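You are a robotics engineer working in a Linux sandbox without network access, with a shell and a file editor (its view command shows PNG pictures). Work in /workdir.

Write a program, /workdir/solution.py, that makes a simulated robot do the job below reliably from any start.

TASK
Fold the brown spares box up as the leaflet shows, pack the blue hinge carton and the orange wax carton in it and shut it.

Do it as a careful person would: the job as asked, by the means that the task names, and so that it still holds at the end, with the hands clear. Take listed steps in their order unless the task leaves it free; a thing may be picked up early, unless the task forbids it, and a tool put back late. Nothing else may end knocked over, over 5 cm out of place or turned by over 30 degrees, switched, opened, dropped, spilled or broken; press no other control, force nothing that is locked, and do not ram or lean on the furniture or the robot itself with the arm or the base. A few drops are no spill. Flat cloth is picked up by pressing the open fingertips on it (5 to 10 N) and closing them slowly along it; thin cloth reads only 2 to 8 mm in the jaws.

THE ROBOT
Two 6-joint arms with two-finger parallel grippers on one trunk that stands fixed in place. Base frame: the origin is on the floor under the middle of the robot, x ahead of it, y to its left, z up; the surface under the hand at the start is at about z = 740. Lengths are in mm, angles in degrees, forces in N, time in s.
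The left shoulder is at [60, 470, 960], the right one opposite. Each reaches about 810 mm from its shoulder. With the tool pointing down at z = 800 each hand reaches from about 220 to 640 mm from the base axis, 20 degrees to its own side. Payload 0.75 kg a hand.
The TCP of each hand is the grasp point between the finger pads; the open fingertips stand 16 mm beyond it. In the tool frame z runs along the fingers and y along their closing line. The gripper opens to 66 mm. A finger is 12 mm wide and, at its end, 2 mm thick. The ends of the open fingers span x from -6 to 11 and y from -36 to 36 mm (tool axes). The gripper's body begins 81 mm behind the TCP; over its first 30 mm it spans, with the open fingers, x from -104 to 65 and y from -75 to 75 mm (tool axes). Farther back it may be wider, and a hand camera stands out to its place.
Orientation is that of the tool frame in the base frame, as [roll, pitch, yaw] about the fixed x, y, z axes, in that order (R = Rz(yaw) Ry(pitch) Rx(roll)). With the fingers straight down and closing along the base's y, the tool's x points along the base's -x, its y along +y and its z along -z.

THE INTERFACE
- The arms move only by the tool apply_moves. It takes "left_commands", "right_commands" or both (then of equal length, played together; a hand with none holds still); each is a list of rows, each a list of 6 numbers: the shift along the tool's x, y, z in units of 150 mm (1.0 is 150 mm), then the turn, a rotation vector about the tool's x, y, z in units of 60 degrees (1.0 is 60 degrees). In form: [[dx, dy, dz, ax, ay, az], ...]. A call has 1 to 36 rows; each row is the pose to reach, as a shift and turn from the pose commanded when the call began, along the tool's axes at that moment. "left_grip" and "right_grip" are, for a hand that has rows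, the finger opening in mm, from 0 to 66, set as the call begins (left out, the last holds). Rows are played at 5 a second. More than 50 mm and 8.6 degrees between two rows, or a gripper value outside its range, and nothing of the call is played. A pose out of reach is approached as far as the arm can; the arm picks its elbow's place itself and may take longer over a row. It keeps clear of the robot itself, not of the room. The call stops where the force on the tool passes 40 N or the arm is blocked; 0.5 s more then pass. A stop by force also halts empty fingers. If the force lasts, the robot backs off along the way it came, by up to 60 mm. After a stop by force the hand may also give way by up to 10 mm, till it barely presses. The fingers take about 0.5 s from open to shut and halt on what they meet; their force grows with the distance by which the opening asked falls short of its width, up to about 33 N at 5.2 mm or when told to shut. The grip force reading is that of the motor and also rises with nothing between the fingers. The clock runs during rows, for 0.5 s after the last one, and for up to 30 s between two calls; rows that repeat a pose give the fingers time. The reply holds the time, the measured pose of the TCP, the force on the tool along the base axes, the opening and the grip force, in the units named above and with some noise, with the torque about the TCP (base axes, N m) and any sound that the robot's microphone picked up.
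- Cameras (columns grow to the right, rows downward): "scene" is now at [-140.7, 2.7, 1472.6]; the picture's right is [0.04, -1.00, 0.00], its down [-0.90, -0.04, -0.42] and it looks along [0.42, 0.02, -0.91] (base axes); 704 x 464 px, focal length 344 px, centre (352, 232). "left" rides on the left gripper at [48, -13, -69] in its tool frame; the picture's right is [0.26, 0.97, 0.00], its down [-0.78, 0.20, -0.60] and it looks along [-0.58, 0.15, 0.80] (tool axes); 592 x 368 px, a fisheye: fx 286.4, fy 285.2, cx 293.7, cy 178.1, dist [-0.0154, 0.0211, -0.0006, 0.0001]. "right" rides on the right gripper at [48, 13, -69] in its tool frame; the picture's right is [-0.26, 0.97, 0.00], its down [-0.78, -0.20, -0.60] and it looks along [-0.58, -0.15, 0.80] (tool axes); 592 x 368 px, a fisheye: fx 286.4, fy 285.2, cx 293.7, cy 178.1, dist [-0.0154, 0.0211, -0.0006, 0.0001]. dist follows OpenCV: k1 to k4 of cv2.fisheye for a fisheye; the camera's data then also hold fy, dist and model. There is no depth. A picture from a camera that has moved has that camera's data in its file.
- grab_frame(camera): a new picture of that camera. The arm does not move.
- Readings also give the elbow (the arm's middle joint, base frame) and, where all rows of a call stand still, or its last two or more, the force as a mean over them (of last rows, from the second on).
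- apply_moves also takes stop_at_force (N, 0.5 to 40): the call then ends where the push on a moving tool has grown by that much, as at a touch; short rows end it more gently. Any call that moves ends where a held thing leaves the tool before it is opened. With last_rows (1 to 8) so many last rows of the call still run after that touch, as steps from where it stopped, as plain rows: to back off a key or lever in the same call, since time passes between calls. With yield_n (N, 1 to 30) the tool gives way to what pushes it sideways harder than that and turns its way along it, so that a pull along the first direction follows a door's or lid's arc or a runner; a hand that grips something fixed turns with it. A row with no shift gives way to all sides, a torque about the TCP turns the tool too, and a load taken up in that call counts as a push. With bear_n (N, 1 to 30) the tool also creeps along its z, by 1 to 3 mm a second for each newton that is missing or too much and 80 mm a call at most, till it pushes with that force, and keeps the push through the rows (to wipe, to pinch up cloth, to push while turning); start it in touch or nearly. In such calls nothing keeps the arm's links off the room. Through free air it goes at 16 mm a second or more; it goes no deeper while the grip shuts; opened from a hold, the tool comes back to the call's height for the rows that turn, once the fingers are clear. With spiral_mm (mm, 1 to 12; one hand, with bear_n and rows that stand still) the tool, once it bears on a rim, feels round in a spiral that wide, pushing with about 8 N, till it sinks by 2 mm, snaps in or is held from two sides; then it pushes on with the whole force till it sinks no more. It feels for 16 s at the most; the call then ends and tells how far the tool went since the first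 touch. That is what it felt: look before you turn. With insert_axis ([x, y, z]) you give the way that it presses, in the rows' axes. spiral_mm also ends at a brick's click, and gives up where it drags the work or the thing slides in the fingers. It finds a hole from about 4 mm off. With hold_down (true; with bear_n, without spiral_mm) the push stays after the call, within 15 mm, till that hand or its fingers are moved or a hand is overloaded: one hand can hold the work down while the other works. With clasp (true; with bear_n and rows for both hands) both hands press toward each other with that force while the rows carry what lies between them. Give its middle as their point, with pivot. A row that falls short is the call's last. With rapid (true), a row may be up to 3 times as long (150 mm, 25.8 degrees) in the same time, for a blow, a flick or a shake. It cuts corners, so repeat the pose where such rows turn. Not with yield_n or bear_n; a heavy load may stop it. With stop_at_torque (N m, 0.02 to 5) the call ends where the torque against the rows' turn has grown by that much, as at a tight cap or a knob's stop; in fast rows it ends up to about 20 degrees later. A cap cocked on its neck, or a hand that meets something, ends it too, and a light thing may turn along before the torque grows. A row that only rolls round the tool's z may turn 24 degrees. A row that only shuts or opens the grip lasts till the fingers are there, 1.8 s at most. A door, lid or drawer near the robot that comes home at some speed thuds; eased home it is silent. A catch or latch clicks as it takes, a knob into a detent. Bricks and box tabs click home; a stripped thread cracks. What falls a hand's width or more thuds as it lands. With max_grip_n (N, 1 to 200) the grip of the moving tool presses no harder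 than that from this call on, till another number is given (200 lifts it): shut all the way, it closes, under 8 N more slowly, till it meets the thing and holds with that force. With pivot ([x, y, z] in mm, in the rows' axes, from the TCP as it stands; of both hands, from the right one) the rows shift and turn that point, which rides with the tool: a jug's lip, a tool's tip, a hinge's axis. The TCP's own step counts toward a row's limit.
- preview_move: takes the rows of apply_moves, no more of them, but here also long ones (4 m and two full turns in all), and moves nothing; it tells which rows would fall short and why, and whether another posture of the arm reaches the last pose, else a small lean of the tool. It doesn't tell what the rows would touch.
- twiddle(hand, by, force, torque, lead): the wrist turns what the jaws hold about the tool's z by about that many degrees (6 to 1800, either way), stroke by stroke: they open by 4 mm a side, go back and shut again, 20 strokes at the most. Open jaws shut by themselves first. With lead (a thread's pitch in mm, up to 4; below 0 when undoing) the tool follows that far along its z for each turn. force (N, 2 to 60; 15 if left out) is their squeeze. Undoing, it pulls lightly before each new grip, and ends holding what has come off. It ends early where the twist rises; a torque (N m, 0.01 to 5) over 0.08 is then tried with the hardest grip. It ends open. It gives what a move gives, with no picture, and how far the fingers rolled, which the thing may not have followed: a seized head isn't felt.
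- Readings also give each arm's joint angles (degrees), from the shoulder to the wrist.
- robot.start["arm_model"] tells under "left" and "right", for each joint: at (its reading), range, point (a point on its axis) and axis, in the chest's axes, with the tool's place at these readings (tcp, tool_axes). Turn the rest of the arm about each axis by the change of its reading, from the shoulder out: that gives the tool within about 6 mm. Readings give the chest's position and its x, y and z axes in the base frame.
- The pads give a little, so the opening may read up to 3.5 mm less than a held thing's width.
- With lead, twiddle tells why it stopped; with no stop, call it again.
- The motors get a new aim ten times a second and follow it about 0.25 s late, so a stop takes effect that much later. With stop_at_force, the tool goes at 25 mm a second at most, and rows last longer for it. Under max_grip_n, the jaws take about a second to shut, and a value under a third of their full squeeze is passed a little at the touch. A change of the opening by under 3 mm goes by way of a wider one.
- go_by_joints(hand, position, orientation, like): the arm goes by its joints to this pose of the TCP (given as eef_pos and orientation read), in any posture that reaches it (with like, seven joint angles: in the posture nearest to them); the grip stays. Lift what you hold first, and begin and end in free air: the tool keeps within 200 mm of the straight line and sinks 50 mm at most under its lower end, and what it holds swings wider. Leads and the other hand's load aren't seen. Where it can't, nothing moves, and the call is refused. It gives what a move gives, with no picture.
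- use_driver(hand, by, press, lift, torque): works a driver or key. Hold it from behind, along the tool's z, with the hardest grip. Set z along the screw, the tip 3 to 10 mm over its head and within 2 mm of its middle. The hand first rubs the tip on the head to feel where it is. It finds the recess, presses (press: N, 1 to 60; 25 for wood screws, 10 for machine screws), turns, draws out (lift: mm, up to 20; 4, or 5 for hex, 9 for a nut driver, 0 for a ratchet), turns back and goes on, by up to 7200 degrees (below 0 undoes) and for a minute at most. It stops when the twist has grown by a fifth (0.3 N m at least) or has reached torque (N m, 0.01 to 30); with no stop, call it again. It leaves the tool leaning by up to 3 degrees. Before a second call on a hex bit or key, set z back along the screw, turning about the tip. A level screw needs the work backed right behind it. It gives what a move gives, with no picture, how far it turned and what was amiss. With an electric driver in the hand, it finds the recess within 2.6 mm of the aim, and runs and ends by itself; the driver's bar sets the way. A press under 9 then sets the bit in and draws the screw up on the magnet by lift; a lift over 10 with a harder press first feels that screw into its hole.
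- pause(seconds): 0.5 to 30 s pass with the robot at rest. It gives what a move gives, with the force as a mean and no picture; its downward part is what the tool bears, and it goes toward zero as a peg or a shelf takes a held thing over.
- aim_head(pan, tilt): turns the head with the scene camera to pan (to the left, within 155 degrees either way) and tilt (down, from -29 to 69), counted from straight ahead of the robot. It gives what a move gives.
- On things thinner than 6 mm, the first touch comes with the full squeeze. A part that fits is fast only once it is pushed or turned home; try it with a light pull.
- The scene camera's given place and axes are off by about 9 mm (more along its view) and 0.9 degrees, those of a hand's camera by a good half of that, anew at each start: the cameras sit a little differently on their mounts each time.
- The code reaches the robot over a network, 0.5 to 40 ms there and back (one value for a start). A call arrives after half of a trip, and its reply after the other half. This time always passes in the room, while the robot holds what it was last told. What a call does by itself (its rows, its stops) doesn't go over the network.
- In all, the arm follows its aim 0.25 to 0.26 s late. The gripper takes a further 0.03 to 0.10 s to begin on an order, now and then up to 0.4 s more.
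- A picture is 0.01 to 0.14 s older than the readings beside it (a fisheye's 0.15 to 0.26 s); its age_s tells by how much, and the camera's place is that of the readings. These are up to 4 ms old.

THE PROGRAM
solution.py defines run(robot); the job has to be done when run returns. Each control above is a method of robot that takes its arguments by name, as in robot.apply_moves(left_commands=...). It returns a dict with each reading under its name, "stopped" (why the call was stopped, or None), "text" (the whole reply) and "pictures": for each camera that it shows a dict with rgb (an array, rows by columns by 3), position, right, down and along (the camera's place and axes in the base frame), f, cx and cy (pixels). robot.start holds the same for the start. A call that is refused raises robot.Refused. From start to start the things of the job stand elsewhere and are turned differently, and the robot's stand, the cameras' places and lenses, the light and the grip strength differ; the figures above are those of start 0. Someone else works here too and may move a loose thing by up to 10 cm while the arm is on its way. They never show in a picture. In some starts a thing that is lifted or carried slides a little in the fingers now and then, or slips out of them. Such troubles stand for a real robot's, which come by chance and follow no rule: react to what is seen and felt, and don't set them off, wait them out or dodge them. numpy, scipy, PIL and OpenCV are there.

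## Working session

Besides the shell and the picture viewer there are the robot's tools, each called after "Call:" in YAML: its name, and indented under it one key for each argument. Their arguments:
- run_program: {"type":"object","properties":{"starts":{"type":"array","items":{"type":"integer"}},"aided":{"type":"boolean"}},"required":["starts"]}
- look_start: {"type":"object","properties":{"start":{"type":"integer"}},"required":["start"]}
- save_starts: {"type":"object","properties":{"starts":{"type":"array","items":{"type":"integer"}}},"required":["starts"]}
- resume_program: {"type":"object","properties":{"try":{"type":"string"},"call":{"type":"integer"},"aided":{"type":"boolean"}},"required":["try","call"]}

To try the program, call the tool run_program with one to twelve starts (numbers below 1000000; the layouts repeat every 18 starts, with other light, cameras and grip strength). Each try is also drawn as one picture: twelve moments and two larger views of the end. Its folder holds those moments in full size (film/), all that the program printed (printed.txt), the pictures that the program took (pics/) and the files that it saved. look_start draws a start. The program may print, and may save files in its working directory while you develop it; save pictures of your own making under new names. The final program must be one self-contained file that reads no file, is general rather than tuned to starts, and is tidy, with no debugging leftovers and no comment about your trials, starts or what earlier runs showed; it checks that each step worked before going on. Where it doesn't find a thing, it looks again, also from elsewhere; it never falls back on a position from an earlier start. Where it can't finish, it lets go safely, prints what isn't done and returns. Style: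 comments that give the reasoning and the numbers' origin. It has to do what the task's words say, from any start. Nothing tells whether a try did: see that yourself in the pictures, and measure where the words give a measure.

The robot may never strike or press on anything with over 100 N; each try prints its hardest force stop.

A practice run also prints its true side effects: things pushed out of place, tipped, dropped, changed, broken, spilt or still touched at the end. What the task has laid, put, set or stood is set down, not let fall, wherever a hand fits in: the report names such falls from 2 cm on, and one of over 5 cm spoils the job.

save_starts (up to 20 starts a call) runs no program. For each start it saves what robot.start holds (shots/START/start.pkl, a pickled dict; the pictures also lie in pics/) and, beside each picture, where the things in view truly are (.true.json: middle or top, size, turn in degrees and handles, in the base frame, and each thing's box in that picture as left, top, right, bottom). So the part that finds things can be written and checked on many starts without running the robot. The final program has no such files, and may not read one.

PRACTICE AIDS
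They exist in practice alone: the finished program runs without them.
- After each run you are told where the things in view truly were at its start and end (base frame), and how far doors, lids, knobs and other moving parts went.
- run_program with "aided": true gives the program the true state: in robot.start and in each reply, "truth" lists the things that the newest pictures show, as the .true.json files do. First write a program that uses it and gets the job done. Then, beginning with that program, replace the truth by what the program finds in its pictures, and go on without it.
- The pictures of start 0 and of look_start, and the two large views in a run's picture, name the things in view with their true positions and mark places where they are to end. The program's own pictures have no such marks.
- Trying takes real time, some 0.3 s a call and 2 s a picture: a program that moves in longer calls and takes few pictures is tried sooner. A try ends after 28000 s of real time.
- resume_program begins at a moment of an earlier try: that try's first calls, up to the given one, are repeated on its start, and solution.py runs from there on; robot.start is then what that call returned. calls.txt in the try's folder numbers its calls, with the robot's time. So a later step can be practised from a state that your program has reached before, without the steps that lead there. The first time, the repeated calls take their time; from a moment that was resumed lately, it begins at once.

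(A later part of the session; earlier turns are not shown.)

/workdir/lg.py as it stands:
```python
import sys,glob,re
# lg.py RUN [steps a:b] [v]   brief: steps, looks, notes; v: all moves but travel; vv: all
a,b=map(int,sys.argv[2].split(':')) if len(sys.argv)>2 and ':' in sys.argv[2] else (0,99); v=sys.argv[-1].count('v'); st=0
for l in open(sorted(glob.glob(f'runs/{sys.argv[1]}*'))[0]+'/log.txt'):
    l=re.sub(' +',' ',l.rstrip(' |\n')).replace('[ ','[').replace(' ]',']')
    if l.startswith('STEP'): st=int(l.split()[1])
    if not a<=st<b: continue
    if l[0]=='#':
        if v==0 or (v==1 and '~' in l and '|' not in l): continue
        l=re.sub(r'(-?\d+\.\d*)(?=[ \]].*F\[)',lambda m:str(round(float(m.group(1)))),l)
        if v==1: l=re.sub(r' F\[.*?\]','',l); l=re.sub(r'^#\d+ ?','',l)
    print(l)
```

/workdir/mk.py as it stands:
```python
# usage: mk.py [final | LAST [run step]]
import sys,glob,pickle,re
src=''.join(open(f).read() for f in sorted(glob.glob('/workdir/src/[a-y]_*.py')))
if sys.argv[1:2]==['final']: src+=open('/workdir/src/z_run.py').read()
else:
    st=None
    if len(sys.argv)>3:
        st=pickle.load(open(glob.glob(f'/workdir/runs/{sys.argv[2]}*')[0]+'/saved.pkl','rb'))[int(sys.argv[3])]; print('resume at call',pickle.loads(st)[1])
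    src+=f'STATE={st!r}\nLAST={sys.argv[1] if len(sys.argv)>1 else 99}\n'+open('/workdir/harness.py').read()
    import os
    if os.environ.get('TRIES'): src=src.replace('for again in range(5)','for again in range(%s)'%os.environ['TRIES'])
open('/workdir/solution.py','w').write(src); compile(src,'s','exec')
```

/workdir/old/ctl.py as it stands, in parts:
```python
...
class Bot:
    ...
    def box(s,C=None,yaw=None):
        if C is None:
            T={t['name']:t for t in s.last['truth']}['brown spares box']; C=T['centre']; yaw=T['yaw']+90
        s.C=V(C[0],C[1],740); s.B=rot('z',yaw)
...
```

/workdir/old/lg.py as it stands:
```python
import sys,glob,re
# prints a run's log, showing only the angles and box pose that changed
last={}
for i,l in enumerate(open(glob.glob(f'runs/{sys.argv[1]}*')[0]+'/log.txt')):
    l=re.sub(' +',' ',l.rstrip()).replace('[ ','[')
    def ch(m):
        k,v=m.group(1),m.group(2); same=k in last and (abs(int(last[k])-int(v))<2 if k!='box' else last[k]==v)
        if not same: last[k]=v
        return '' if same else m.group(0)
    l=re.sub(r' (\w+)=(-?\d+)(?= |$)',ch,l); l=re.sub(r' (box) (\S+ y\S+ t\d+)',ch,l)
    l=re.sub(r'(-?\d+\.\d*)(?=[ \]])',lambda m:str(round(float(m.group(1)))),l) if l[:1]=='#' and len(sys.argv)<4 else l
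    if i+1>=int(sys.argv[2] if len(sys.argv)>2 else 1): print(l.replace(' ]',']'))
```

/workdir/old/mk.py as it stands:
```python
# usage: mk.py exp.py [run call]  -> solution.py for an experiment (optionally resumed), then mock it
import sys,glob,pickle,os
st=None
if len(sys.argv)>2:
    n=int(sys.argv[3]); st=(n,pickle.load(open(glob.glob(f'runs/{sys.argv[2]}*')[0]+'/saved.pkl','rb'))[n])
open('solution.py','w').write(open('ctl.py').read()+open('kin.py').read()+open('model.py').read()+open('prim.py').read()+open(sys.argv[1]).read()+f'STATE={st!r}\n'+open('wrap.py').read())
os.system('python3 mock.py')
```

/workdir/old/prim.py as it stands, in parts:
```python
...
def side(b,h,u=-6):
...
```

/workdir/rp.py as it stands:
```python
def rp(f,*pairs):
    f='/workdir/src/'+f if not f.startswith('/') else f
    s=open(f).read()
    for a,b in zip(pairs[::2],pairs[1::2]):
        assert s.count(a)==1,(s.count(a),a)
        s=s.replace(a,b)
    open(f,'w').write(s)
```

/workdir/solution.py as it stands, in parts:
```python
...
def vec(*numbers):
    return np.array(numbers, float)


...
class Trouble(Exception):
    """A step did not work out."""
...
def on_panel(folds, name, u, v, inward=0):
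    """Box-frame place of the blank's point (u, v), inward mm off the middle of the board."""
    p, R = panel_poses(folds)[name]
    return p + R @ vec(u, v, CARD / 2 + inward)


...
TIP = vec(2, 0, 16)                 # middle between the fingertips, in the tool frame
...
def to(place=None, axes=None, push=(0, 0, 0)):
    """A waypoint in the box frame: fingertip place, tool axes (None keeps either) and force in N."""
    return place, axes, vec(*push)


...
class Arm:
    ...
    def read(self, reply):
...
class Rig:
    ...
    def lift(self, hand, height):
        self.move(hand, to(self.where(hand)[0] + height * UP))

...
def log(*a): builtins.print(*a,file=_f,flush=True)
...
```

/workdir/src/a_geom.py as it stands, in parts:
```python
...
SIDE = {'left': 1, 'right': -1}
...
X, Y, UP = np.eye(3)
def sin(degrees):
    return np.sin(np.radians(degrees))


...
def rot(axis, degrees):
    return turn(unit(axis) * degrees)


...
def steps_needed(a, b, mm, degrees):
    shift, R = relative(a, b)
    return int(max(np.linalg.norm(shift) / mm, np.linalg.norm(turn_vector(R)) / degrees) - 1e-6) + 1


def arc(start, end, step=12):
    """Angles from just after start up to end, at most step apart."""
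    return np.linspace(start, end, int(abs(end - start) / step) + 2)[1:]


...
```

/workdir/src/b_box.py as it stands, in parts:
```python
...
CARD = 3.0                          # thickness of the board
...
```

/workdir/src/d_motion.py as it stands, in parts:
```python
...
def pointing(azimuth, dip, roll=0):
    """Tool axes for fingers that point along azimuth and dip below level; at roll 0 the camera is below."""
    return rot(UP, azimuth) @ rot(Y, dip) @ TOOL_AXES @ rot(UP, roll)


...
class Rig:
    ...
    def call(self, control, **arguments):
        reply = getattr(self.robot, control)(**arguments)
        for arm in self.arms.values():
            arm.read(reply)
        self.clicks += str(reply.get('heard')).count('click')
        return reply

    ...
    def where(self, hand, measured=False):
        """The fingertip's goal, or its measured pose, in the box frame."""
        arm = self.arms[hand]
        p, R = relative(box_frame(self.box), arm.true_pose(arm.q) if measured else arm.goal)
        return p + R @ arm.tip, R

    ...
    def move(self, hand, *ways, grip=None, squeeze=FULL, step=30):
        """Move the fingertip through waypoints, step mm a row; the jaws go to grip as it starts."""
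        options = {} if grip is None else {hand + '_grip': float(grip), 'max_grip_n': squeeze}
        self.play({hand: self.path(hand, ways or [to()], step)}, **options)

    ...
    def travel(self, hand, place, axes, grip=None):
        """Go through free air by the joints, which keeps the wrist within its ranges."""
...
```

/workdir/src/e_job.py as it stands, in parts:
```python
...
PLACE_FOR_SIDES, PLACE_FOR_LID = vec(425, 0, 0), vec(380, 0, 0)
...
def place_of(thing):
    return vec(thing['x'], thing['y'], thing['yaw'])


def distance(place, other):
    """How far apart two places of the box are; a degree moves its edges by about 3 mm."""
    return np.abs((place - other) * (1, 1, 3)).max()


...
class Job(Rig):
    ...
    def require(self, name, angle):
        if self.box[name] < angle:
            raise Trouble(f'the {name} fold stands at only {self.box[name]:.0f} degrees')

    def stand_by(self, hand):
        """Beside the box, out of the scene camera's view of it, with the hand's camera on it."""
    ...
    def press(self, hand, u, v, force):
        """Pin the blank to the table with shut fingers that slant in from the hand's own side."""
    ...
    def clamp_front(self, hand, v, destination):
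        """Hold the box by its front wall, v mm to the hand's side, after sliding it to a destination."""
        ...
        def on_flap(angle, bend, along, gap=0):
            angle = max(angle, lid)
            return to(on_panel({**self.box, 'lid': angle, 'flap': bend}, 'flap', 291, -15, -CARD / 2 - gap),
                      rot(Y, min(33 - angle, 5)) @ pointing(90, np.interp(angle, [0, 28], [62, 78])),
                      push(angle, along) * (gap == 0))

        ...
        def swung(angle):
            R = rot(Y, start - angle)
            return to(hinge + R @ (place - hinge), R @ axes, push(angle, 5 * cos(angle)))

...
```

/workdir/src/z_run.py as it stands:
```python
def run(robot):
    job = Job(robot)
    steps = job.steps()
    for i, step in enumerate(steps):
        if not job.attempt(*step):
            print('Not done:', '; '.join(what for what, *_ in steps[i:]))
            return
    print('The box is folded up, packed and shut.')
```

```bash
cd /workdir && python3 lg.py 067 16:20 vv | cut -c1-170 | grep -v -E "BYJ|back_off|let_go"
```

```text
STEP 19 shut the lid after call 459 t=850
#460~stand_by:7 L[-26 288 188] e[0 0 -2] F[10 -2 -1] w66.0/0 | x=378 y=6 front=91 ri=98 rt=82 ro=90 back=88 lfe=90 li=99 lt=80 rw=87 lo=90 lbe=90
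#464~stand_by:7 R[-28 -293 189] e[0 -1 -1] F[11 3 -2] w66.0/0 | lw=88
LOOK0 #468 [376.7 1.4 0.6] err [-0.9 -4.5 0.2] lid=1/-0 flap=53/55
#469~tuck_flap:17 R[56 -105 254] e[-1 0 0] F[-13 -8 -3] w43.9/0 | rbe=90
#470 tuck_flap:18 R[56 -14 225] e[-1 1 1] F[-17 -13 -4] w43.9/0
#471 tuck_flap:20 R[-1 -16 197] e[-2 -1 -1] F[8 7 -2] w43.7/0 | back=91 lid=15 flap=67
#472 tuck_flap:20 R[-17 -15 166] e[-1 0 -7] F[-1 0 9] w44.2/1 | lid=24 flap=98
#473 tuck_flap:20 R[-16 -15 149] e[3 0 -6] F[-7 -7 5] w47.0/1 | flap=117
LOOK1 #476 [372.7 0.9 -0.5] err [-0.7 -4.1 -0.3] lid=22/22 flap=123/124
#477 tuck_flap:32 R[26 -16 136] e[0 -1 -4] F[12 15 1] w44.4/3 | x=373 lid=28 flap=127
#478 tuck_flap:32 R[20 -17 134] e[1 -2 -2] F[9 14 1] w44.4/3 | lid=32
#479 tuck_flap:32 R[14 -17 130] e[2 -2 -2] F[9 13 1] w44.4/2 | lid=37
#480 tuck_flap:32 R[8 -17 125] e[2 -1 -1] F[8 13 1] w44.4/2 | lid=43
#481 tuck_flap:32 R[3 -17 120] e[2 -2 -1] F[7 12 0] w44.4/3 | lid=48
#482 tuck_flap:32 R[-2 -17 114] e[2 -2 0] F[5 11 1] w44.6/3 | lid=53
#483 tuck_flap:32 R[-7 -16 107] e[1 -1 0] F[-1 0 8] w44.6/3 | lid=59 flap=126
#484 tuck_flap:32 R[-11 -17 99] e[1 -1 -1] F[0 0 6] w44.6/3 | lid=65
#485 tuck_flap:32 R[-14 -16 91] e[0 0 -2] F[1 0 6] w44.9/4 | rw=89 lid=71
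#486 tuck_flap:35 R[-15 -16 89] e[2 0 3] F[0 -1 -3] w43.7/4 | lid=74 flap=116
#487 tuck_flap:38 R[-15 -15 86] e[2 0 1] F[-6 -10 4] w50.4/3 | x=371 flap=102
#488 tuck_flap:38 R[-14 -16 86] e[3 -1 1] F[-5 -10 3] w57.6/1 | lid=75
LOOK2 #491 [371.2 0.6 -1.1] err [0.4 -4.2 -0.6] lid=73/75 flap=93/102
#492 shut_lid:15 R[-20 -19 64] e[4 -4 -1] F[-6 -10 12] w57.4/0 | x=366 y=3 yaw=-1 front=89 lid=91 flap=89
#494 shut_lid:17 R[-21 -16 156] e[3 -1 2] F[3 3 -6] w57.6/0
#495~stand_by:7 R[-15 -290 188] e[1 0 -2] F[11 3 -1] w65.5/0
LOOK3 #499 [366.4 -1.4 -1.] err [0.2 -4.3 0.] lid=87/91 lw=90/89 rw=90/89
PRINT DONE
```

```bash
cd /workdir; cp /tmp/e_job.bak src/e_job.py; python3 - <<'E'
from rp import rp
rp('d_motion.py',"steps_needed(pose, new_pose, step, 6.5)","steps_needed(pose, new_pose, step, min(step / 1.5, 6.5))")
rp('e_job.py',
"""        self.move(hand, *map(swung, arc(start, 71, 5)))
""","""        self.move(hand, *map(swung, arc(start, 71, 5)), step=2.5)
""",
"""        self.move(hand, on_flap(14, flap + 10, 2), on_flap(22, 90, 5), on_flap(28, 112, 7), step=12)
""","""        self.move(hand, on_flap(max(lid, 14), flap + 8, 2), on_flap(22, max(flap + 16, 90), 4), on_flap(28, 112, 5), step=4)
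""",
"""            angle = max(angle, lid)
""","",
"unsure={'lid': max(lid, 26), 'flap': 116}","unsure={'lid': 26, 'flap': 118}",
"rot(Y, -22) @ pointing(90, 78), -2 * UP))","rot(Y, -22) @ pointing(90, 78), -2 * UP), step=3)",
"-2 * UP), grip=opening)","-2 * UP), grip=opening, step=3)",
"self.require('lid', 66)","self.require('lid', 62)",
"if self.box['lid'] < 66:","if self.box['lid'] < 62:",
"-7 * UP), step=8)","-7 * UP), step=3)")
E
python3 mock.py 99 3 | tail -2;  TRIES=2 python3 mk.py 99 066_start3 19
```

```text
  378 l clamp_front:12 fold_flap:3 f--blue 15
layout 3 455 calls 114 pics 901 s
resume at call 459
```

```bash
cd /workdir && python3 - <<'E'
from rp import rp
rp('/workdir/mk.py',"""open('/workdir/solution.py','w')""","""    if os.environ.get('INJ'):
        for key in os.environ['INJ'].split(','):
            a,b=eval(open('/workdir/inj.py').read())[key]; assert src.count(a)==1,(src.count(a),a); src=src.replace(a,b)
        src+='''
_N={}
def once(k,n=1):
    _N[k]=_N.get(k,0)+1
    if _N[k]<=n: log('INJECT',k)
    return _N[k]<=n
'''
open('/workdir/solution.py','w')""")
open('/workdir/inj.py','w').write('''{
'flapout':("        self.move(hand, *map(swung, arc(start, 71, 5)), step=2.5)\\n",
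"""        if once('flapout'):
            self.move(hand, to(), to(), grip=66); arm.tip=vec(4,-33,16); self.lift(hand,70); self.move(hand, to(on_panel({'back':91,'lid':20},'lid',235,-15,-25)+30*UP), grip=0); arm.tip=TIP
            self.move(hand,*[to(on_panel({'back':91,'lid':a},'lid',235,-15,-1.5-8*(a<20)),rot(Y,20)@pointing(90,78),-2*UP) for a in range(15,80,5)],step=4); self.box.update(lid=75,flap=100); raise Trouble('injected')
        self.move(hand, *map(swung, arc(start, 71, 5)), step=2.5)
"""),
}''')
E
INJ=flapout TRIES=3 python3 mk.py 99 066_start3 19
```

```text
resume at call 459
```

Call:
resume_program:
  try: "066_start3"
  call: 459
  aided: true

```text
start 3: the program ran to its end; ended at 986 s after 62 calls; force stops 0; side effects: none; picture: runs/068_start3/film.png
truly, at the start (base frame, mm): brown spares box middle [304.0, 30.0, 741.0], turned -93.0 degrees; blue hinge carton middle [433.0, 365.0, 749.0], turned 136.0 degrees; brown spares box inside top [308.0, 30.0, 743.0], turned -93.0 degrees; orange wax carton middle [458.0, -264.0, 749.0], turned 51.0 degrees; brown spares box left wall top middle [314.0, 205.0, 741.0], turned to 0.0 degrees (shut 90.0, open 0.0); brown spares box left outer wall middle [312.0, 170.0, 741.0], turned to 0.0 degrees (shut 90.0, open 0.0); brown spares box left back ear middle [408.0, 159.0, 741.0], turned to 0.0 degrees (shut 90.0, open 0.0); brown spares box left inner wall middle [316.0, 239.0, 741.0], turned to 0.0 degrees (shut 90.0, open 0.0); brown spares box right outer wall middle [296.0, -110.0, 741.0], turned to 0.0 degrees (shut 90.0, open 0.0); brown spares box right back ear middle [392.0, -110.0, 741.0], turned to 0.0 degrees (shut 90.0, open 0.0); brown spares box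 right wall top middle [294.0, -144.0, 741.0], turned to 0.0 degrees (shut 90.0, open 0.0); brown spares box right inner wall middle [292.0, -179.0, 741.0], turned to 0.0 degrees (shut 90.0, open 0.0); brown spares box right front ear middle [199.0, -99.0, 741.0], turned to -0.0 degrees (shut 90.0, open 0.0); brown spares box left front ear middle [215.0, 170.0, 741.0], turned to -0.0 degrees (shut 90.0, open 0.0); brown spares box left lid wing middle [507.0, 139.0, 741.0], turned to 0.0 degrees (shut 90.0, open 0.0); brown spares box back wall middle [402.0, 24.0, 741.0], turned to -0.0 degrees (shut 90.0, open 0.0)
truly, at the end (base frame, mm): brown spares box left wall top middle [380.0, 111.0, 805.0], turned to 80.0 degrees (shut 90.0, open 0.0); brown spares box right wall top middle [379.0, -99.0, 805.0], turned to 81.6 degrees (shut 90.0, open 0.0); brown spares box left outer wall middle [380.0, 114.0, 773.0], turned to 89.6 degrees (shut 90.0, open 0.0); brown spares box right outer wall middle [379.0, -103.0, 773.0], turned to 89.6 degrees (shut 90.0, open 0.0); brown spares box left inner wall middle [380.0, 107.0, 775.0], turned to 99.2 degrees (shut 90.0, open 0.0); brown spares box right inner wall middle [379.0, -96.0, 774.0], turned to 97.7 degrees (shut 90.0, open 0.0); brown spares box lid middle [380.0, 6.0, 802.0], turned to 90.9 degrees (shut 90.0, open 0.0); brown spares box front wall middle [312.0, 6.0, 773.0], turned to 89.1 degrees (shut 90.0, open 0.0)
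truly, parts that move: brown spares box left wall top turns from 90 (shut) to 0 (open) degrees: 0 at the start, 0 to 80 on the way, 80 at the end; brown spares box left outer wall turns from 90 (shut) to 0 (open) degrees: 0 at the start, 0 to 89.7 on the way, 89.6 at the end; brown spares box left back ear turns from 90 (shut) to 0 (open) degrees: 0 at the start, 0 to 0 on the way, 0 at the end; brown spares box left inner wall turns from 90 (shut) to 0 (open) degrees: 0 at the start, 0 to 99.3 on the way, 99.2 at the end; brown spares box right outer wall turns from 90 (shut) to 0 (open) degrees: 0 at the start, 0 to 89.6 on the way, 89.6 at the end; brown spares box right back ear turns from 90 (shut) to 0 (open) degrees: 0 at the start, 0 to 89.6 on the way, 89.6 at the end; brown spares box right wall top turns from 90 (shut) to 0 (open) degrees: 0 at the start, 0 to 81.6 on the way, 81.6 at the end; brown spares box right inner wall turns from 90 (shut) to 0 (open) degrees: 0 at the start, 0 to 97.7 on the way, 97.7 at the end
Trying to shut the lid: the right hand cannot reach [419. -13. 937.]
DONE
```

```bash
cd /workdir && python3 lg.py 068 16:20 v | cut -c1-170 | grep -v -E "BYJ|let_go"
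```

```text
STEP 19 shut the lid after call 459 t=850
~stand_by:7 L[-26 288 188] e[0 0 -2] w66.0/0 | x=378 y=6 front=91 ri=98 rt=82 ro=90 back=88 lfe=90 li=99 lt=80 rw=87 lo=90 lw=88
LOOK0 #468 [376.7 1.3 0.6] err [-1. -4.6 0.3] lid=1/-0 flap=53/55
~tuck_flap:16 R[57 -105 253] e[-1 0 0] w43.9/0 | rbe=90
tuck_flap:17 R[56 -14 225] e[-1 2 1] w43.9/0
tuck_flap:19 R[-20 -14 150] e[-1 1 -4] w44.2/1 | back=91 lid=27 flap=113
LOOK1 #474 [378.4 2.3 0.3] err [0.8 -3.5 -0.] lid=27/27 flap=114/113
INJECT flapout
tuck_flap:32 R[22 -14 145] e[-1 2 -6] w66.0/0 | lid=21 flap=103
tuck_flap:32 R[35 -14 222] e[1 2 2] w66.0/0 | x=373 lid=13 flap=67
tuck_flap:32 R[52 -13 201] e[1 2 0] w0.0/25
tuck_flap:33 R[19 -12 205] e[-15 3 21] w0.0/25
PRINT Trying to shut the lid: the right hand cannot reach [419. -13. 937.]
back_off:14 L[-29 288 190] e[0 0 0] w66.0/0
back_off:16 L[-29 288 190] e[0 0 0] w66.0/0
back_off:14 R[20 -11 206] e[0 0 0] w16.1/0
back_off:16 R[20 -11 206] e[0 0 1] w16.1/0
LOOK2 #490 [373.1 -0.3 -0.6] err [-0.1 -4.7 -0.1] lid=12/13 flap=63/67
LOOK3 #496 [372.8 -0.3 -0.6] err [-0.4 -4.7 -0.1] lid=13/13 flap=62/67
tuck_flap:17 R[2 -12 208] e[-2 3 -1] w43.9/0
tuck_flap:19 R[-21 -14 150] e[-3 1 -4] w43.9/1 | lid=28 flap=112
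LOOK4 #502 [373.3 0.4 -0.7] err [0.1 -4. -0.2] lid=28/28 flap=113/112
tuck_flap:34 R[-22 -14 94] e[0 0 -1] w44.4/3 | x=376 y=4 rw=89 lid=71 flap=109
STOP 505 stopped in row 5 (right hand): the held thing left the tool; the commanded pose is now the
tuck_flap:37 R[-23 -13 90] e[1 1 2] w43.7/1 | x=379 lid=75 flap=102
tuck_flap:40 R[-23 -14 88] e[1 0 1] w49.9/0
tuck_flap:40 R[-21 -15 86] e[4 -1 -1] w58.3/1 | lid=76
LOOK5 #513 [379.1 1.6 -0.4] err [0.3 -3.8 0.1] lid=75/77 flap=93/101
shut_lid:15 R[-28 -16 63] e[-4 -1 -1] w57.1/0 | front=89 lid=91 flap=89
shut_lid:17 R[-25 -14 155] e[-1 1 0] w58.1/0
LOOK6 #521 [379.2 1.4 -0.3] err [-0.3 -4.2 -0.1] lid=88/91 lw=90/89 rw=90/89
PRINT DONE
```

```bash
cd /workdir && python3 - <<'E'
from rp import rp
rp('e_job.py',"on_flap(28, 112, 5)","on_flap(28, 117, 5)")
open('/workdir/inj.py','w').write('''{
'flapout':("        self.move(hand, *map(swung, arc(start, 71, 5)), step=2.5)\\n",
"""        if once('flapout'):
            arm.tip=vec(4,-33,16); self.move(hand, swung(start+2), swung(start+4), grip=66); place=hinge+(place-hinge)*1.2; self.move(hand,to(place+6*X-10*UP),to(place+6*X))
        self.move(hand, *map(swung, arc(start, 71, 5)), step=2.5)
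"""),
}''')
E
INJ=flapout TRIES=3 python3 mk.py 99 066_start3 19
```

```text
resume at call 459
```

Call:
resume_program:
  try: "066_start3"
  call: 459
  aided: true

```text
start 3: the program ran to its end; ended at 1008 s after 69 calls; force stops 0; side effects: none; picture: runs/069_start3/film.png
truly, at the start (base frame, mm): brown spares box middle [304.0, 30.0, 741.0], turned -93.0 degrees; blue hinge carton middle [433.0, 365.0, 749.0], turned 136.0 degrees; brown spares box inside top [308.0, 30.0, 743.0], turned -93.0 degrees; orange wax carton middle [458.0, -264.0, 749.0], turned 51.0 degrees; brown spares box left wall top middle [314.0, 205.0, 741.0], turned to 0.0 degrees (shut 90.0, open 0.0); brown spares box left outer wall middle [312.0, 170.0, 741.0], turned to 0.0 degrees (shut 90.0, open 0.0); brown spares box left back ear middle [408.0, 159.0, 741.0], turned to 0.0 degrees (shut 90.0, open 0.0); brown spares box left inner wall middle [316.0, 239.0, 741.0], turned to 0.0 degrees (shut 90.0, open 0.0); brown spares box right outer wall middle [296.0, -110.0, 741.0], turned to 0.0 degrees (shut 90.0, open 0.0); brown spares box right back ear middle [392.0, -110.0, 741.0], turned to 0.0 degrees (shut 90.0, open 0.0); brown spares box right wall top middle [294.0, -144.0, 741.0], turned to 0.0 degrees (shut 90.0, open 0.0); brown spares box right inner wall middle [292.0, -179.0, 741.0], turned to 0.0 degrees (shut 90.0, open 0.0); brown spares box right front ear middle [199.0, -99.0, 741.0], turned to -0.0 degrees (shut 90.0, open 0.0); brown spares box left front ear middle [215.0, 170.0, 741.0], turned to -0.0 degrees (shut 90.0, open 0.0); brown spares box left lid wing middle [507.0, 139.0, 741.0], turned to 0.0 degrees (shut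 90.0, open 0.0); brown spares box back wall middle [402.0, 24.0, 741.0], turned to -0.0 degrees (shut 90.0, open 0.0)
truly, at the end (base frame, mm): brown spares box right wall top middle [360.0, -149.0, 805.0], turned to 81.6 degrees (shut 90.0, open 0.0); brown spares box right outer wall middle [361.0, -152.0, 773.0], turned to 89.6 degrees (shut 90.0, open 0.0); brown spares box right inner wall middle [359.0, -145.0, 774.0], turned to 97.7 degrees (shut 90.0, open 0.0); brown spares box lid middle [337.0, -46.0, 802.0], turned to 90.8 degrees (shut 90.0, open 0.0); brown spares box left wall top middle [313.0, 56.0, 805.0], turned to 80.1 degrees (shut 90.0, open 0.0); brown spares box front wall middle [271.0, -61.0, 773.0], turned to 89.1 degrees (shut 90.0, open 0.0); brown spares box left outer wall middle [312.0, 59.0, 773.0], turned to 89.6 degrees (shut 90.0, open 0.0); brown spares box tuck flap middle [274.0, -61.0, 772.0], turned to 88.8 degrees (shut 90.0, open 0.0); brown spares box left inner wall middle [314.0, 53.0, 775.0], turned to 99.2 degrees (shut 90.0, open 0.0); brown spares box left lid wing middle [314.0, 49.0, 779.0], turned to 89.1 degrees (shut 90.0, open 0.0); brown spares box back wall middle [401.0, -31.0, 773.0], turned to 91.2 degrees (shut 90.0, open 0.0)
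truly, parts that move: brown spares box left wall top turns from 90 (shut) to 0 (open) degrees: 0 at the start, 0 to 80.1 on the way, 80.1 at the end; brown spares box left outer wall turns from 90 (shut) to 0 (open) degrees: 0 at the start, 0 to 89.7 on the way, 89.6 at the end; brown spares box left back ear turns from 90 (shut) to 0 (open) degrees: 0 at the start, 0 to 0 on the way, 0 at the end; brown spares box left inner wall turns from 90 (shut) to 0 (open) degrees: 0 at the start, 0 to 99.3 on the way, 99.2 at the end; brown spares box right outer wall turns from 90 (shut) to 0 (open) degrees: 0 at the start, 0 to 89.6 on the way, 89.6 at the end; brown spares box right back ear turns from 90 (shut) to 0 (open) degrees: 0 at the start, 0 to 89.6 on the way, 89.6 at the end; brown spares box right wall top turns from 90 (shut) to 0 (open) degrees: 0 at the start, 0 to 81.6 on the way, 81.6 at the end; brown spares box right inner wall turns from 90 (shut) to 0 (open) degrees: 0 at the start, 0 to 97.7 on the way, 97.7 at the end
Trying to shut the lid: the lid fold stands at only 8 degrees
DONE
```

```bash
cd /workdir && python3 lg.py 069 16:20 v | cut -c1-170 | grep -v -E "BYJ|let_go"
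```

```text
STEP 19 shut the lid after call 459 t=850
~stand_by:7 L[-26 288 188] e[0 0 -2] w66.0/0 | x=378 y=6 front=91 ri=98 rt=82 ro=90 back=88 lfe=90 li=99 lt=80 rw=87 lo=90 lw=88
LOOK0 #468 [377. 1.6 0.3] err [-0.6 -4.3 -0.] lid=0/-0 flap=52/55
~tuck_flap:16 R[57 -105 254] e[-1 0 0] w43.9/0 | rbe=90
tuck_flap:17 R[56 -14 225] e[-1 1 1] w43.9/0
tuck_flap:19 R[-17 -14 150] e[-1 1 -2] w43.2/4 | back=91 lid=25 flap=117
LOOK1 #474 [376.3 1.6 -0.] err [0.7 -3.8 -0.4] lid=24/24 flap=121/119
INJECT flapout
tuck_flap:32 R[21 -17 132] e[-1 -3 -10] w65.8/0 | x=334 y=4 yaw=-3 lid=2 flap=77
tuck_flap:32 R[27 -12 162] e[2 2 0] w65.8/0
tuck_flap:33 R[-28 -17 104] e[7 -3 5] w66.0/1 | x=319 yaw=-5 lid=40 flap=102
tuck_flap:36 R[-23 -16 107] e[15 -2 16] w66.0/1 | lid=34 flap=99
STOP 480 stopped in row 4 (right hand): the held thing left the tool; the commanded pose is now the
tuck_flap:39 R[-26 -11 107] e[12 3 17] w51.4/6 | x=297 y=10 yaw=1 lid=15 flap=112
tuck_flap:39 R[-23 -11 108] e[15 3 18] w60.0/5 | x=295 yaw=2 lid=8 flap=108
LOOK2 #487 [295.6 4.8 1.3] err [0.2 -3.6 -0.6] lid=8/8 flap=105/108
PRINT Trying to shut the lid: the lid fold stands at only 8 degrees
back_off:14 L[60 284 191] e[0 0 0] w66.0/0 | y=8
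back_off:16 L[60 284 191] e[0 0 0] w66.0/0
back_off:14 R[29 -12 108] e[0 0 0] w66.0/0 | x=300 yaw=5 lid=12 flap=101
back_off:16 R[29 -11 111] e[0 1 1] w66.0/1 | flap=96
~stand_by:7 R[47 -294 189] e[0 2 -1] w65.8/0 | x=335 y=-47 yaw=13 lid=14 flap=62
LOOK3 #500 [335.1 -52.1 12.5] err [0.1 -5.3 -0.4] lid=14/14 flap=59/62
LOOK4 #506 [335.3 -52. 12.4] err [0.3 -5.2 -0.5] lid=14/14 flap=59/62
tuck_flap:17 R[5 -15 210] e[2 0 0] w43.7/0
tuck_flap:19 R[-17 -15 147] e[-1 0 -5] w44.2/0 | lid=26 flap=121
LOOK5 #512 [334.5 -51.4 12.8] err [-0.7 -4.6 -0.2] lid=27/27 flap=121/121
tuck_flap:33 R[-16 -15 93] e[0 0 0] w44.4/2 | rw=89 lid=70
tuck_flap:36 R[-18 -14 84] e[0 1 -1] w44.6/3 | x=337 lid=76 flap=108
tuck_flap:39 R[-17 -15 85] e[2 0 0] w49.9/1 | flap=101
tuck_flap:39 R[-17 -15 85] e[1 0 -1] w58.1/0
LOOK6 #520 [336.4 -51.5 12.6] err [-0.6 -5.7 -0.3] lid=81/76 flap=102/101
shut_lid:15 R[-24 -17 63] e[0 -2 -1] w57.6/0 | front=89 lid=91 flap=89
shut_lid:17 R[-21 -15 154] e[3 0 0] w57.8/0
LOOK7 #528 [336.5 -50.9 12.6] err [-0. -4.7 -0.4] lid=87/91 lw=94/89 rw=90/89
PRINT DONE
```

```bash
cd /workdir && python3 - <<'E'
from rp import rp
rp('e_job.py',"""                steep = axes[2, 2] < -sin(35)
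                self.move(hand, to(place + (max(110 - place[2], 0) * UP if steep
                                            else max(190 - abs(place[1]), 0) * SIDE[hand] * Y)))
""","""                self.move(hand, *self.way_out(hand))
""",
"""            place, axes = self.where(hand)
            if arm.load and arm.opening > 38:
""","""            if arm.load and arm.opening > 38:
                place = self.where(hand)[0]
""",
"""    def back_off(self):""","""    def way_out(self, hand):
        \"\"\"Waypoints that take an empty hand clear: over the lid, over the walls or out to its side.\"\"\"
        place, axes = self.where(hand)
        if 'flap' in self.box and abs(place[1]) < 45 and place[2] > 55:
            return to(place - 50 * axes[:, 2]), to(vec(place[0] - 20, 50 * SIDE[hand], 235)), to(vec(0, 160 * SIDE[hand], 235))
        if axes[2, 2] < -sin(35):
            return [to(place + max(110 - place[2], 0) * UP)]
        return [to(place + max(190 - abs(place[1]), 0) * SIDE[hand] * Y)]

    def back_off(self):""")
open('/workdir/inj.py','w').write('''{
'flapout':("        arm.tip, (place, axes, _) = vec(4, 22, 16), on_flap(lid, flap, 0, 11)\\n",
"""        if once('flapout'):
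            arm.tip=TIP; self.travel(hand,vec(85,-150,180),pointing(90,50),0); self.move(hand,to(vec(85,-30,175)))
            self.move(hand,*[to(on_panel({'back':91,'lid':a},'lid',240,-30,-4),pointing(90,50+a/3),-2*UP) for a in range(0,80,5)],step=4); self.call('pause',seconds=5); self.box.update(lid=75,flap=100); raise Trouble('injected')
        arm.tip, (place, axes, _) = vec(4, 22, 16), on_flap(lid, flap, 0, 11)
"""),
}''')
E
INJ=flapout TRIES=3 python3 mk.py 99 066_start3 19
```

```text
resume at call 459
```

Call:
resume_program:
  try: "066_start3"
  call: 459
  aided: true

```text
start 3: the program ran to its end; ended at 1016 s after 83 calls; force stops 0; side effects: none; picture: runs/070_start3/film.png
truly, at the start (base frame, mm): brown spares box middle [304.0, 30.0, 741.0], turned -93.0 degrees; blue hinge carton middle [433.0, 365.0, 749.0], turned 136.0 degrees; brown spares box inside top [308.0, 30.0, 743.0], turned -93.0 degrees; orange wax carton middle [458.0, -264.0, 749.0], turned 51.0 degrees; brown spares box left wall top middle [314.0, 205.0, 741.0], turned to 0.0 degrees (shut 90.0, open 0.0); brown spares box left outer wall middle [312.0, 170.0, 741.0], turned to 0.0 degrees (shut 90.0, open 0.0); brown spares box left back ear middle [408.0, 159.0, 741.0], turned to 0.0 degrees (shut 90.0, open 0.0); brown spares box left inner wall middle [316.0, 239.0, 741.0], turned to 0.0 degrees (shut 90.0, open 0.0); brown spares box right outer wall middle [296.0, -110.0, 741.0], turned to 0.0 degrees (shut 90.0, open 0.0); brown spares box right back ear middle [392.0, -110.0, 741.0], turned to 0.0 degrees (shut 90.0, open 0.0); brown spares box right wall top middle [294.0, -144.0, 741.0], turned to 0.0 degrees (shut 90.0, open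 0.0); brown spares box right inner wall middle [292.0, -179.0, 741.0], turned to 0.0 degrees (shut 90.0, open 0.0); brown spares box right front ear middle [199.0, -99.0, 741.0], turned to -0.0 degrees (shut 90.0, open 0.0); brown spares box left front ear middle [215.0, 170.0, 741.0], turned to -0.0 degrees (shut 90.0, open 0.0); brown spares box left lid wing middle [507.0, 139.0, 741.0], turned to 0.0 degrees (shut 90.0, open 0.0); brown spares box back wall middle [402.0, 24.0, 741.0], turned to -0.0 degrees (shut 90.0, open 0.0)
truly, at the end (base frame, mm): brown spares box middle [312.0, 11.0, 741.0], turned -111.0 degrees; blue hinge carton middle [326.0, 49.0, 752.0], turned 158.0 degrees; orange wax carton middle [303.0, -27.0, 752.0], turned -21.0 degrees; brown spares box left lid wing middle [347.0, 102.0, 831.0], turned to 88.0 degrees (shut 90.0, open 0.0); brown spares box left wall top middle [350.0, 109.0, 805.0], turned to 80.1 degrees (shut 90.0, open 0.0); brown spares box right lid wing middle [277.0, -80.0, 831.0], turned to 88.3 degrees (shut 90.0, open 0.0); brown spares box left outer wall middle [351.0, 112.0, 773.0], turned to 89.7 degrees (shut 90.0, open 0.0); brown spares box right wall top middle [274.0, -87.0, 805.0], turned to 81.6 degrees (shut 90.0, open 0.0); brown spares box left inner wall middle [348.0, 105.0, 775.0], turned to 99.2 degrees (shut 90.0, open 0.0); brown spares box right outer wall middle [273.0, -91.0, 773.0], turned to 89.6 degrees (shut 90.0, open 0.0); brown spares box tuck flap middle [259.0, 31.0, 877.0], turned to 68.7 degrees (shut 90.0, open 0.0); brown spares box lid middle [327.0, 5.0, 847.0], turned to 47.5 degrees (shut 90.0, open 0.0); brown spares box back wall middle [373.0, -13.0, 773.0], turned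 to 91.2 degrees (shut 90.0, open 0.0); brown spares box front wall middle [250.0, 34.0, 773.0], turned to 91.0 degrees (shut 90.0, open 0.0)
truly, parts that move: brown spares box left wall top turns from 90 (shut) to 0 (open) degrees: 0 at the start, 0 to 80.1 on the way, 80.1 at the end; brown spares box left outer wall turns from 90 (shut) to 0 (open) degrees: 0 at the start, 0 to 89.7 on the way, 89.7 at the end; brown spares box left back ear turns from 90 (shut) to 0 (open) degrees: 0 at the start, 0 to 0 on the way, 0 at the end; brown spares box left inner wall turns from 90 (shut) to 0 (open) degrees: 0 at the start, 0 to 99.3 on the way, 99.2 at the end; brown spares box right outer wall turns from 90 (shut) to 0 (open) degrees: 0 at the start, 0 to 89.6 on the way, 89.6 at the end; brown spares box right back ear turns from 90 (shut) to 0 (open) degrees: 0 at the start, 0 to 89.6 on the way, 89.6 at the end; brown spares box right wall top turns from 90 (shut) to 0 (open) degrees: 0 at the start, 0 to 81.6 on the way, 81.6 at the end; brown spares box right inner wall turns from 90 (shut) to 0 (open) degrees: 0 at the start, 0 to 97.7 on the way, 97.7 at the end
Trying to shut the lid: injected
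Trying to shut the lid: right hand out of reach, approached as far as the arm can
Trying to shut the lid: the flap fold stands at only 71 degrees
gave up shut the lid
```

```bash
cd /workdir && python3 lg.py 070 16:20 v | cut -c1-170 | grep -v -E "BYJ|let_go"
```

```text
STEP 19 shut the lid after call 459 t=850
~stand_by:7 L[-26 288 188] e[0 0 -2] w66.0/0 | x=378 y=6 front=91 ri=98 rt=82 ro=90 back=88 lfe=90 li=99 lt=80 rw=87 lo=90 lw=88
LOOK0 #468 [377. 1.4 0.3] err [-0.6 -4.4 -0.] lid=0/-0 flap=52/55
INJECT flapout
~tuck_flap:16 R[84 -149 180] e[-1 1 0] w0.0/23 | rbe=90
tuck_flap:16 R[86 -31 176] e[0 -1 1] w0.0/23 | lid=3
tuck_flap:17 R[-41 -27 103] e[0 3 8] w0.0/23 | x=300 y=26 yaw=-25 back=91 lid=21 flap=68
PRINT Trying to shut the lid: injected
back_off:14 L[-27 289 189] e[0 0 0] w66.0/0
back_off:15 L[-27 289 189] e[0 0 0] w66.0/0
back_off:14 R[-38 -28 105] e[3 -1 1] w15.8/0 | x=294 y=28 flap=62
back_off:15 R[1 -162 235] e[1 -2 0] w16.1/0 | x=285 yaw=-28 lid=10 flap=56
LOOK1 #486 [284.7 24.5 -28.2] err [-0.5 -4.5 -0.4] lid=9/10 flap=54/56
LOOK2 #492 [285. 24.5 -28.1] err [-0.2 -4.5 -0.4] lid=9/10 flap=53/56
tuck_flap:20 R[17 -14 216] e[1 1 -1] w43.9/0
tuck_flap:22 R[-17 -15 147] e[-1 0 -5] w43.9/1 | lid=26 flap=120
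LOOK3 #498 [284.9 25.1 -27.9] err [-0.1 -3.9 -0.3] lid=27/26 flap=120/120
NOTE 500 right hand out of reach, approached as far as the arm can row 7 (row 7: the arm would meet the robot's body; short by 5.0 mm and 2.0 degrees)
tuck_flap:34 R[-14 -15 94] e[2 1 1] w44.6/4 | x=287 rw=89 lid=70
PRINT Trying to shut the lid: right hand out of reach, approached as far as the arm can
back_off:14 L[-65 265 191] e[0 0 0] w66.0/0
back_off:15 L[-65 265 191] e[0 0 0] w66.0/0
back_off:14 R[-28 -11 85] e[4 2 4] w60.5/0 | x=294 y=26 yaw=-27 lid=64 flap=108
back_off:15 R[0 -158 234] e[0 2 -1] w60.7/0 | x=285 yaw=-28 lid=41 flap=69
LOOK4 #513 [285. 20.8 -28.1] err [-0.4 -4.2 -0.3] lid=40/41 flap=81/69
LOOK5 #519 [284.8 20.8 -28.1] err [-0.6 -4.2 -0.4] lid=40/41 flap=77/69
tuck_flap:20 R[-59 -16 156] e[-3 -1 0] w43.7/0
tuck_flap:22 R[-19 -18 143] e[-2 -3 -9] w43.9/0 | x=309 y=14 yaw=-22 lid=47 flap=74
LOOK6 #525 [309.6 10.1 -21.7] err [0.6 -4.3 -0.1] lid=46/47 flap=73/74
tuck_flap:34 R[-30 -21 96] e[1 -2 -2] w43.7/0 | x=314 y=11 yaw=-21 lid=73
tuck_flap:37 R[-32 -19 88] e[2 0 -1] w43.9/1 | lid=77 flap=69
tuck_flap:40 R[-30 -19 88] e[3 0 -1] w50.2/1
tuck_flap:40 R[-30 -20 88] e[4 -1 -1] w58.3/0
LOOK7 #532 [315.1 7.4 -20.3] err [1.1 -4. 0.2] lid=74/77 flap=71/69
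PRINT Trying to shut the lid: the flap fold stands at only 71 degrees
back_off:14 L[-66 277 191] e[0 0 0] w66.0/0
back_off:15 L[-66 277 191] e[0 0 0] w66.0/0
back_off:14 R[-66 -16 91] e[0 0 1] w66.0/0 | lid=75
back_off:15 R[-1 -160 234] e[-1 0 -1] w66.0/0 | x=312 lid=48
PRINT gave up shut the lid
```

```bash
cd /workdir && python3 - <<'E'
from rp import rp
rp('e_job.py',
'''    def press(self, hand, u, v, force):
        """Pin the blank to the table with shut fingers that slant in from the hand's own side."""
        arm, place, ways = self.arms[hand], vec(u, v, CARD), []''',
'''    def press(self, hand, u, v, force, height=CARD):
        """Pin the blank to the table with shut fingers that slant in from the hand's own side."""
        arm, place, ways = self.arms[hand], vec(u, v, height), []''',
"""        arm.tip, (place, axes, _) = vec(4, 22, 16), on_flap(lid, flap, 0, 11)
""","""        if lid > 25:                                # the push on the flap would then slide the box away
            self.press('left', -35, 105, 12, 66)
        arm.tip, (place, axes, _) = vec(4, 22, 16), on_flap(lid, flap, 0, 11)
""",
"""        self.move(hand, on_flap(max(lid, 14), flap + 8, 2), on_flap(22, max(flap + 16, 90), 4), on_flap(28, 117, 5), step=4)
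""","""        self.move(hand, on_flap(max(lid, 14), flap + 8, 2), on_flap(max(lid, 22), max(flap + 16, 90), 4),
                  on_flap(28, 117, 5), step=4)
        if lid > 25:
            self.stand_by('left')
""",
"""        for either in SIDE:
""","""        if self.box['lid'] < 15 and distance(place_of(self.box), PLACE_FOR_LID) > 40:
            self.clamp_front('left', 30, PLACE_FOR_LID)
        for either in SIDE:
""")
open('/workdir/inj.py','w').write('''{
'flapout':("        self.move(hand, *map(swung, arc(start, 71, 5)), step=2.5)\\n",
"""        if once('flapout'):
            self.move(hand, *map(swung, arc(start, 69, 5)), step=2.5); self.call('pause',seconds=10);  self.move(hand, *map(swung, arc(69, 58, 5)), step=2.5); raise Trouble('injected')
        self.move(hand, *map(swung, arc(start, 71, 5)), step=2.5)
"""),
}''')
E
INJ=flapout TRIES=3 python3 mk.py 99 066_start3 19
```

```text
resume at call 459
```

Call:
resume_program:
  try: "066_start3"
  call: 459
  aided: true

```text
start 3: the program ran to its end; ended at 978 s after 47 calls; force stops 0; side effects: none; picture: runs/071_start3/film.png
truly, at the start (base frame, mm): brown spares box middle [304.0, 30.0, 741.0], turned -93.0 degrees; blue hinge carton middle [433.0, 365.0, 749.0], turned 136.0 degrees; brown spares box inside top [308.0, 30.0, 743.0], turned -93.0 degrees; orange wax carton middle [458.0, -264.0, 749.0], turned 51.0 degrees; brown spares box left wall top middle [314.0, 205.0, 741.0], turned to 0.0 degrees (shut 90.0, open 0.0); brown spares box left outer wall middle [312.0, 170.0, 741.0], turned to 0.0 degrees (shut 90.0, open 0.0); brown spares box left back ear middle [408.0, 159.0, 741.0], turned to 0.0 degrees (shut 90.0, open 0.0); brown spares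 box left inner wall middle [316.0, 239.0, 741.0], turned to 0.0 degrees (shut 90.0, open 0.0); brown spares box right outer wall middle [296.0, -110.0, 741.0], turned to 0.0 degrees (shut 90.0, open 0.0); brown spares box right back ear middle [392.0, -110.0, 741.0], turned to 0.0 degrees (shut 90.0, open 0.0); brown spares box right wall top middle [294.0, -144.0, 741.0], turned to 0.0 degrees (shut 90.0, open 0.0); brown spares box right inner wall middle [292.0, -179.0, 741.0], turned to 0.0 degrees (shut 90.0, open 0.0); brown spares box right front ear middle [199.0, -99.0, 741.0], turned to -0.0 degrees (shut 90.0, open 0.0); brown spares box left front ear middle [215.0, 170.0, 741.0], turned to -0.0 degrees (shut 90.0, open 0.0); brown spares box left lid wing middle [507.0, 139.0, 741.0], turned to 0.0 degrees (shut 90.0, open 0.0); brown spares box back wall middle [402.0, 24.0, 741.0], turned to -0.0 degrees (shut 90.0, open 0.0)
truly, at the end (base frame, mm): brown spares box left wall top middle [383.0, 112.0, 805.0], turned to 80.0 degrees (shut 90.0, open 0.0); brown spares box right wall top middle [393.0, -99.0, 805.0], turned to 81.6 degrees (shut 90.0, open 0.0); brown spares box left outer wall middle [383.0, 115.0, 773.0], turned to 89.6 degrees (shut 90.0, open 0.0); brown spares box right outer wall middle [393.0, -102.0, 773.0], turned to 89.6 degrees (shut 90.0, open 0.0); brown spares box left inner wall middle [383.0, 108.0, 775.0], turned to 99.2 degrees (shut 90.0, open 0.0); brown spares box right inner wall middle [393.0, -95.0, 774.0], turned to 97.7 degrees (shut 90.0, open 0.0); brown spares box lid middle [388.0, 6.0, 802.0], turned to 90.9 degrees (shut 90.0, open 0.0); brown spares box front wall middle [321.0, 3.0, 773.0], turned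 to 89.1 degrees (shut 90.0, open 0.0)
truly, parts that move: brown spares box left wall top turns from 90 (shut) to 0 (open) degrees: 0 at the start, 0 to 80 on the way, 80 at the end; brown spares box left outer wall turns from 90 (shut) to 0 (open) degrees: 0 at the start, 0 to 89.7 on the way, 89.6 at the end; brown spares box left back ear turns from 90 (shut) to 0 (open) degrees: 0 at the start, 0 to 0 on the way, 0 at the end; brown spares box left inner wall turns from 90 (shut) to 0 (open) degrees: 0 at the start, 0 to 99.3 on the way, 99.2 at the end; brown spares box right outer wall turns from 90 (shut) to 0 (open) degrees: 0 at the start, 0 to 89.6 on the way, 89.6 at the end; brown spares box right back ear turns from 90 (shut) to 0 (open) degrees: 0 at the start, 0 to 89.6 on the way, 89.6 at the end; brown spares box right wall top turns from 90 (shut) to 0 (open) degrees: 0 at the start, 0 to 81.6 on the way, 81.6 at the end; brown spares box right inner wall turns from 90 (shut) to 0 (open) degrees: 0 at the start, 0 to 97.7 on the way, 97.7 at the end
Trying to shut the lid: injected
DONE
```

```bash
cd /workdir && python3 lg.py 071 16:20 v | cut -c1-170 | grep -v -E "BYJ|let_go|back_off:14"
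```

```text
STEP 19 shut the lid after call 459 t=850
~stand_by:7 L[-26 288 188] e[0 0 -2] w66.0/0 | x=378 y=6 front=91 ri=98 rt=82 ro=90 back=88 lfe=90 li=99 lt=80 rw=87 lo=90 lw=88
LOOK0 #468 [376.6 1.5 0.4] err [-1. -4.4 0.] lid=0/-0 flap=54/55
~tuck_flap:18 R[57 -105 253] e[0 0 0] w43.9/0 | rbe=90
tuck_flap:19 R[57 -14 225] e[-1 1 1] w43.9/0
tuck_flap:21 R[-19 -13 151] e[-2 2 -1] w44.4/2 | back=91 lid=26 flap=113
LOOK1 #474 [377.8 2.2 0.2] err [0.2 -3.6 -0.1] lid=27/27 flap=115/114
INJECT flapout
tuck_flap:37 R[-19 -15 94] e[0 -2 -3] w44.9/3 | x=382 yaw=2 rw=89 lid=71 flap=110
tuck_flap:37 R[-10 -17 107] e[1 -3 -6] w43.7/1 | x=388 yaw=3 lid=67 flap=104
PRINT Trying to shut the lid: injected
back_off:15 L[-29 288 190] e[0 0 0] w66.0/0
back_off:15 R[1 -162 233] e[1 -2 -2] w59.8/0
LOOK2 #490 [387. 1.5 2.6] err [-0.8 -4.6 -0.1] lid=66/67 flap=109/104
LOOK3 #496 [387.6 1.5 2.5] err [-0.3 -4.5 -0.2] lid=66/67 flap=108/104
shut_lid:17 R[-27 -17 63] e[-2 -2 -1] w57.1/0 | front=89 lid=91 flap=89
shut_lid:19 R[-23 -14 154] e[1 1 0] w57.8/0
LOOK4 #506 [388.2 2.4 2.3] err [0.1 -4. -0.4] lid=87/91 lw=90/89 rw=90/89
PRINT DONE
```

```bash
cd /workdir && python3 - <<'E'
from rp import rp
rp('e_job.py',"'flap', 291, -15","'flap', 294, -15")
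rp('/workdir/inj.py',"arc(start, 69, 5)), step=2.5); self.call('pause',seconds=10);  self.move(hand, *map(swung, arc(69, 58, 5)), step=2.5);","arc(start, 72, 5)), step=2.5); self.call('pause',seconds=15);  self.move(hand, *map(swung, arc(72, 50, 5)), step=2.5);")
E
INJ=flapout TRIES=3 python3 mk.py 99 066_start3 19
```

```text
resume at call 459
```

Call:
resume_program:
  try: "066_start3"
  call: 459
  aided: true

```text
start 3: the program ran to its end; ended at 1075 s after 105 calls; force stops 0; side effects: none; picture: runs/072_start3/film.png
truly, at the start (base frame, mm): brown spares box middle [304.0, 30.0, 741.0], turned -93.0 degrees; blue hinge carton middle [433.0, 365.0, 749.0], turned 136.0 degrees; brown spares box inside top [308.0, 30.0, 743.0], turned -93.0 degrees; orange wax carton middle [458.0, -264.0, 749.0], turned 51.0 degrees; brown spares box left wall top middle [314.0, 205.0, 741.0], turned to 0.0 degrees (shut 90.0, open 0.0); brown spares box left outer wall middle [312.0, 170.0, 741.0], turned to 0.0 degrees (shut 90.0, open 0.0); brown spares box left back ear middle [408.0, 159.0, 741.0], turned to 0.0 degrees (shut 90.0, open 0.0); brown spares box left inner wall middle [316.0, 239.0, 741.0], turned to 0.0 degrees (shut 90.0, open 0.0); brown spares box right outer wall middle [296.0, -110.0, 741.0], turned to 0.0 degrees (shut 90.0, open 0.0); brown spares box right back ear middle [392.0, -110.0, 741.0], turned to 0.0 degrees (shut 90.0, open 0.0); brown spares box right wall top middle [294.0, -144.0, 741.0], turned to 0.0 degrees (shut 90.0, open 0.0); brown spares box right inner wall middle [292.0, -179.0, 741.0], turned to 0.0 degrees (shut 90.0, open 0.0); brown spares box right front ear middle [199.0, -99.0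, 741.0], turned to -0.0 degrees (shut 90.0, open 0.0); brown spares box left front ear middle [215.0, 170.0, 741.0], turned to -0.0 degrees (shut 90.0, open 0.0); brown spares box left lid wing middle [507.0, 139.0, 741.0], turned to 0.0 degrees (shut 90.0, open 0.0); brown spares box back wall middle [402.0, 24.0, 741.0], turned to -0.0 degrees (shut 90.0, open 0.0)
truly, at the end (base frame, mm): brown spares box middle [435.0, 5.0, 741.0], turned -78.0 degrees; blue hinge carton middle [426.0, 42.0, 752.0], turned -168.0 degrees; brown spares box inside top [439.0, 5.0, 743.0], turned -78.0 degrees; orange wax carton middle [447.0, -33.0, 752.0], turned 13.0 degrees; brown spares box left lid wing middle [414.0, 100.0, 829.0], turned to 88.0 degrees (shut 90.0, open 0.0); brown spares box left wall top middle [413.0, 108.0, 805.0], turned to 83.9 degrees (shut 90.0, open 0.0); brown spares box right lid wing middle [454.0, -91.0, 829.0], turned to 88.3 degrees (shut 90.0, open 0.0); brown spares box right wall top middle [456.0, -98.0, 805.0], turned to 81.6 degrees (shut 90.0, open 0.0); brown spares box left outer wall middle [413.0, 111.0, 773.0], turned to 89.6 degrees (shut 90.0, open 0.0); brown spares box left inner wall middle [414.0, 104.0, 774.0], turned to 95.4 degrees (shut 90.0, open 0.0); brown spares box right outer wall middle [457.0, -102.0, 773.0], turned to 89.6 degrees (shut 90.0, open 0.0); brown spares box right inner wall middle [455.0, -95.0, 774.0], turned to 97.7 degrees (shut 90.0, open 0.0); brown spares box tuck flap middle [379.0, -7.0, 872.0], turned to 76.1 degrees (shut 90.0, open 0.0); brown spares box lid middle [450.0, 8.0, 846.0], turned to 48.5 degrees (shut 90.0, open 0.0); brown spares box front wall middle [370.0, -9.0, 773.0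], turned to 91.0 degrees (shut 90.0, open 0.0); brown spares box back wall middle [499.0, 18.0, 773.0], turned to 91.2 degrees (shut 90.0, open 0.0)
truly, parts that move: brown spares box left wall top turns from 90 (shut) to 0 (open) degrees: 0 at the start, 0 to 83.9 on the way, 83.9 at the end; brown spares box left outer wall turns from 90 (shut) to 0 (open) degrees: 0 at the start, 0 to 90.4 on the way, 89.6 at the end; brown spares box left back ear turns from 90 (shut) to 0 (open) degrees: 0 at the start, 0 to 0 on the way, 0 at the end; brown spares box left inner wall turns from 90 (shut) to 0 (open) degrees: 0 at the start, 0 to 99.3 on the way, 95.4 at the end; brown spares box right outer wall turns from 90 (shut) to 0 (open) degrees: 0 at the start, 0 to 89.6 on the way, 89.6 at the end; brown spares box right back ear turns from 90 (shut) to 0 (open) degrees: 0 at the start, 0 to 89.6 on the way, 89.6 at the end; brown spares box right wall top turns from 90 (shut) to 0 (open) degrees: 0 at the start, 0 to 81.6 on the way, 81.6 at the end; brown spares box right inner wall turns from 90 (shut) to 0 (open) degrees: 0 at the start, 0 to 97.7 on the way, 97.7 at the end
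Trying to shut the lid: injected
Trying to shut the lid: the flap fold stands at only 76 degrees
Trying to shut the lid: the flap fold stands at only 75 degrees
gave up shut the lid
```

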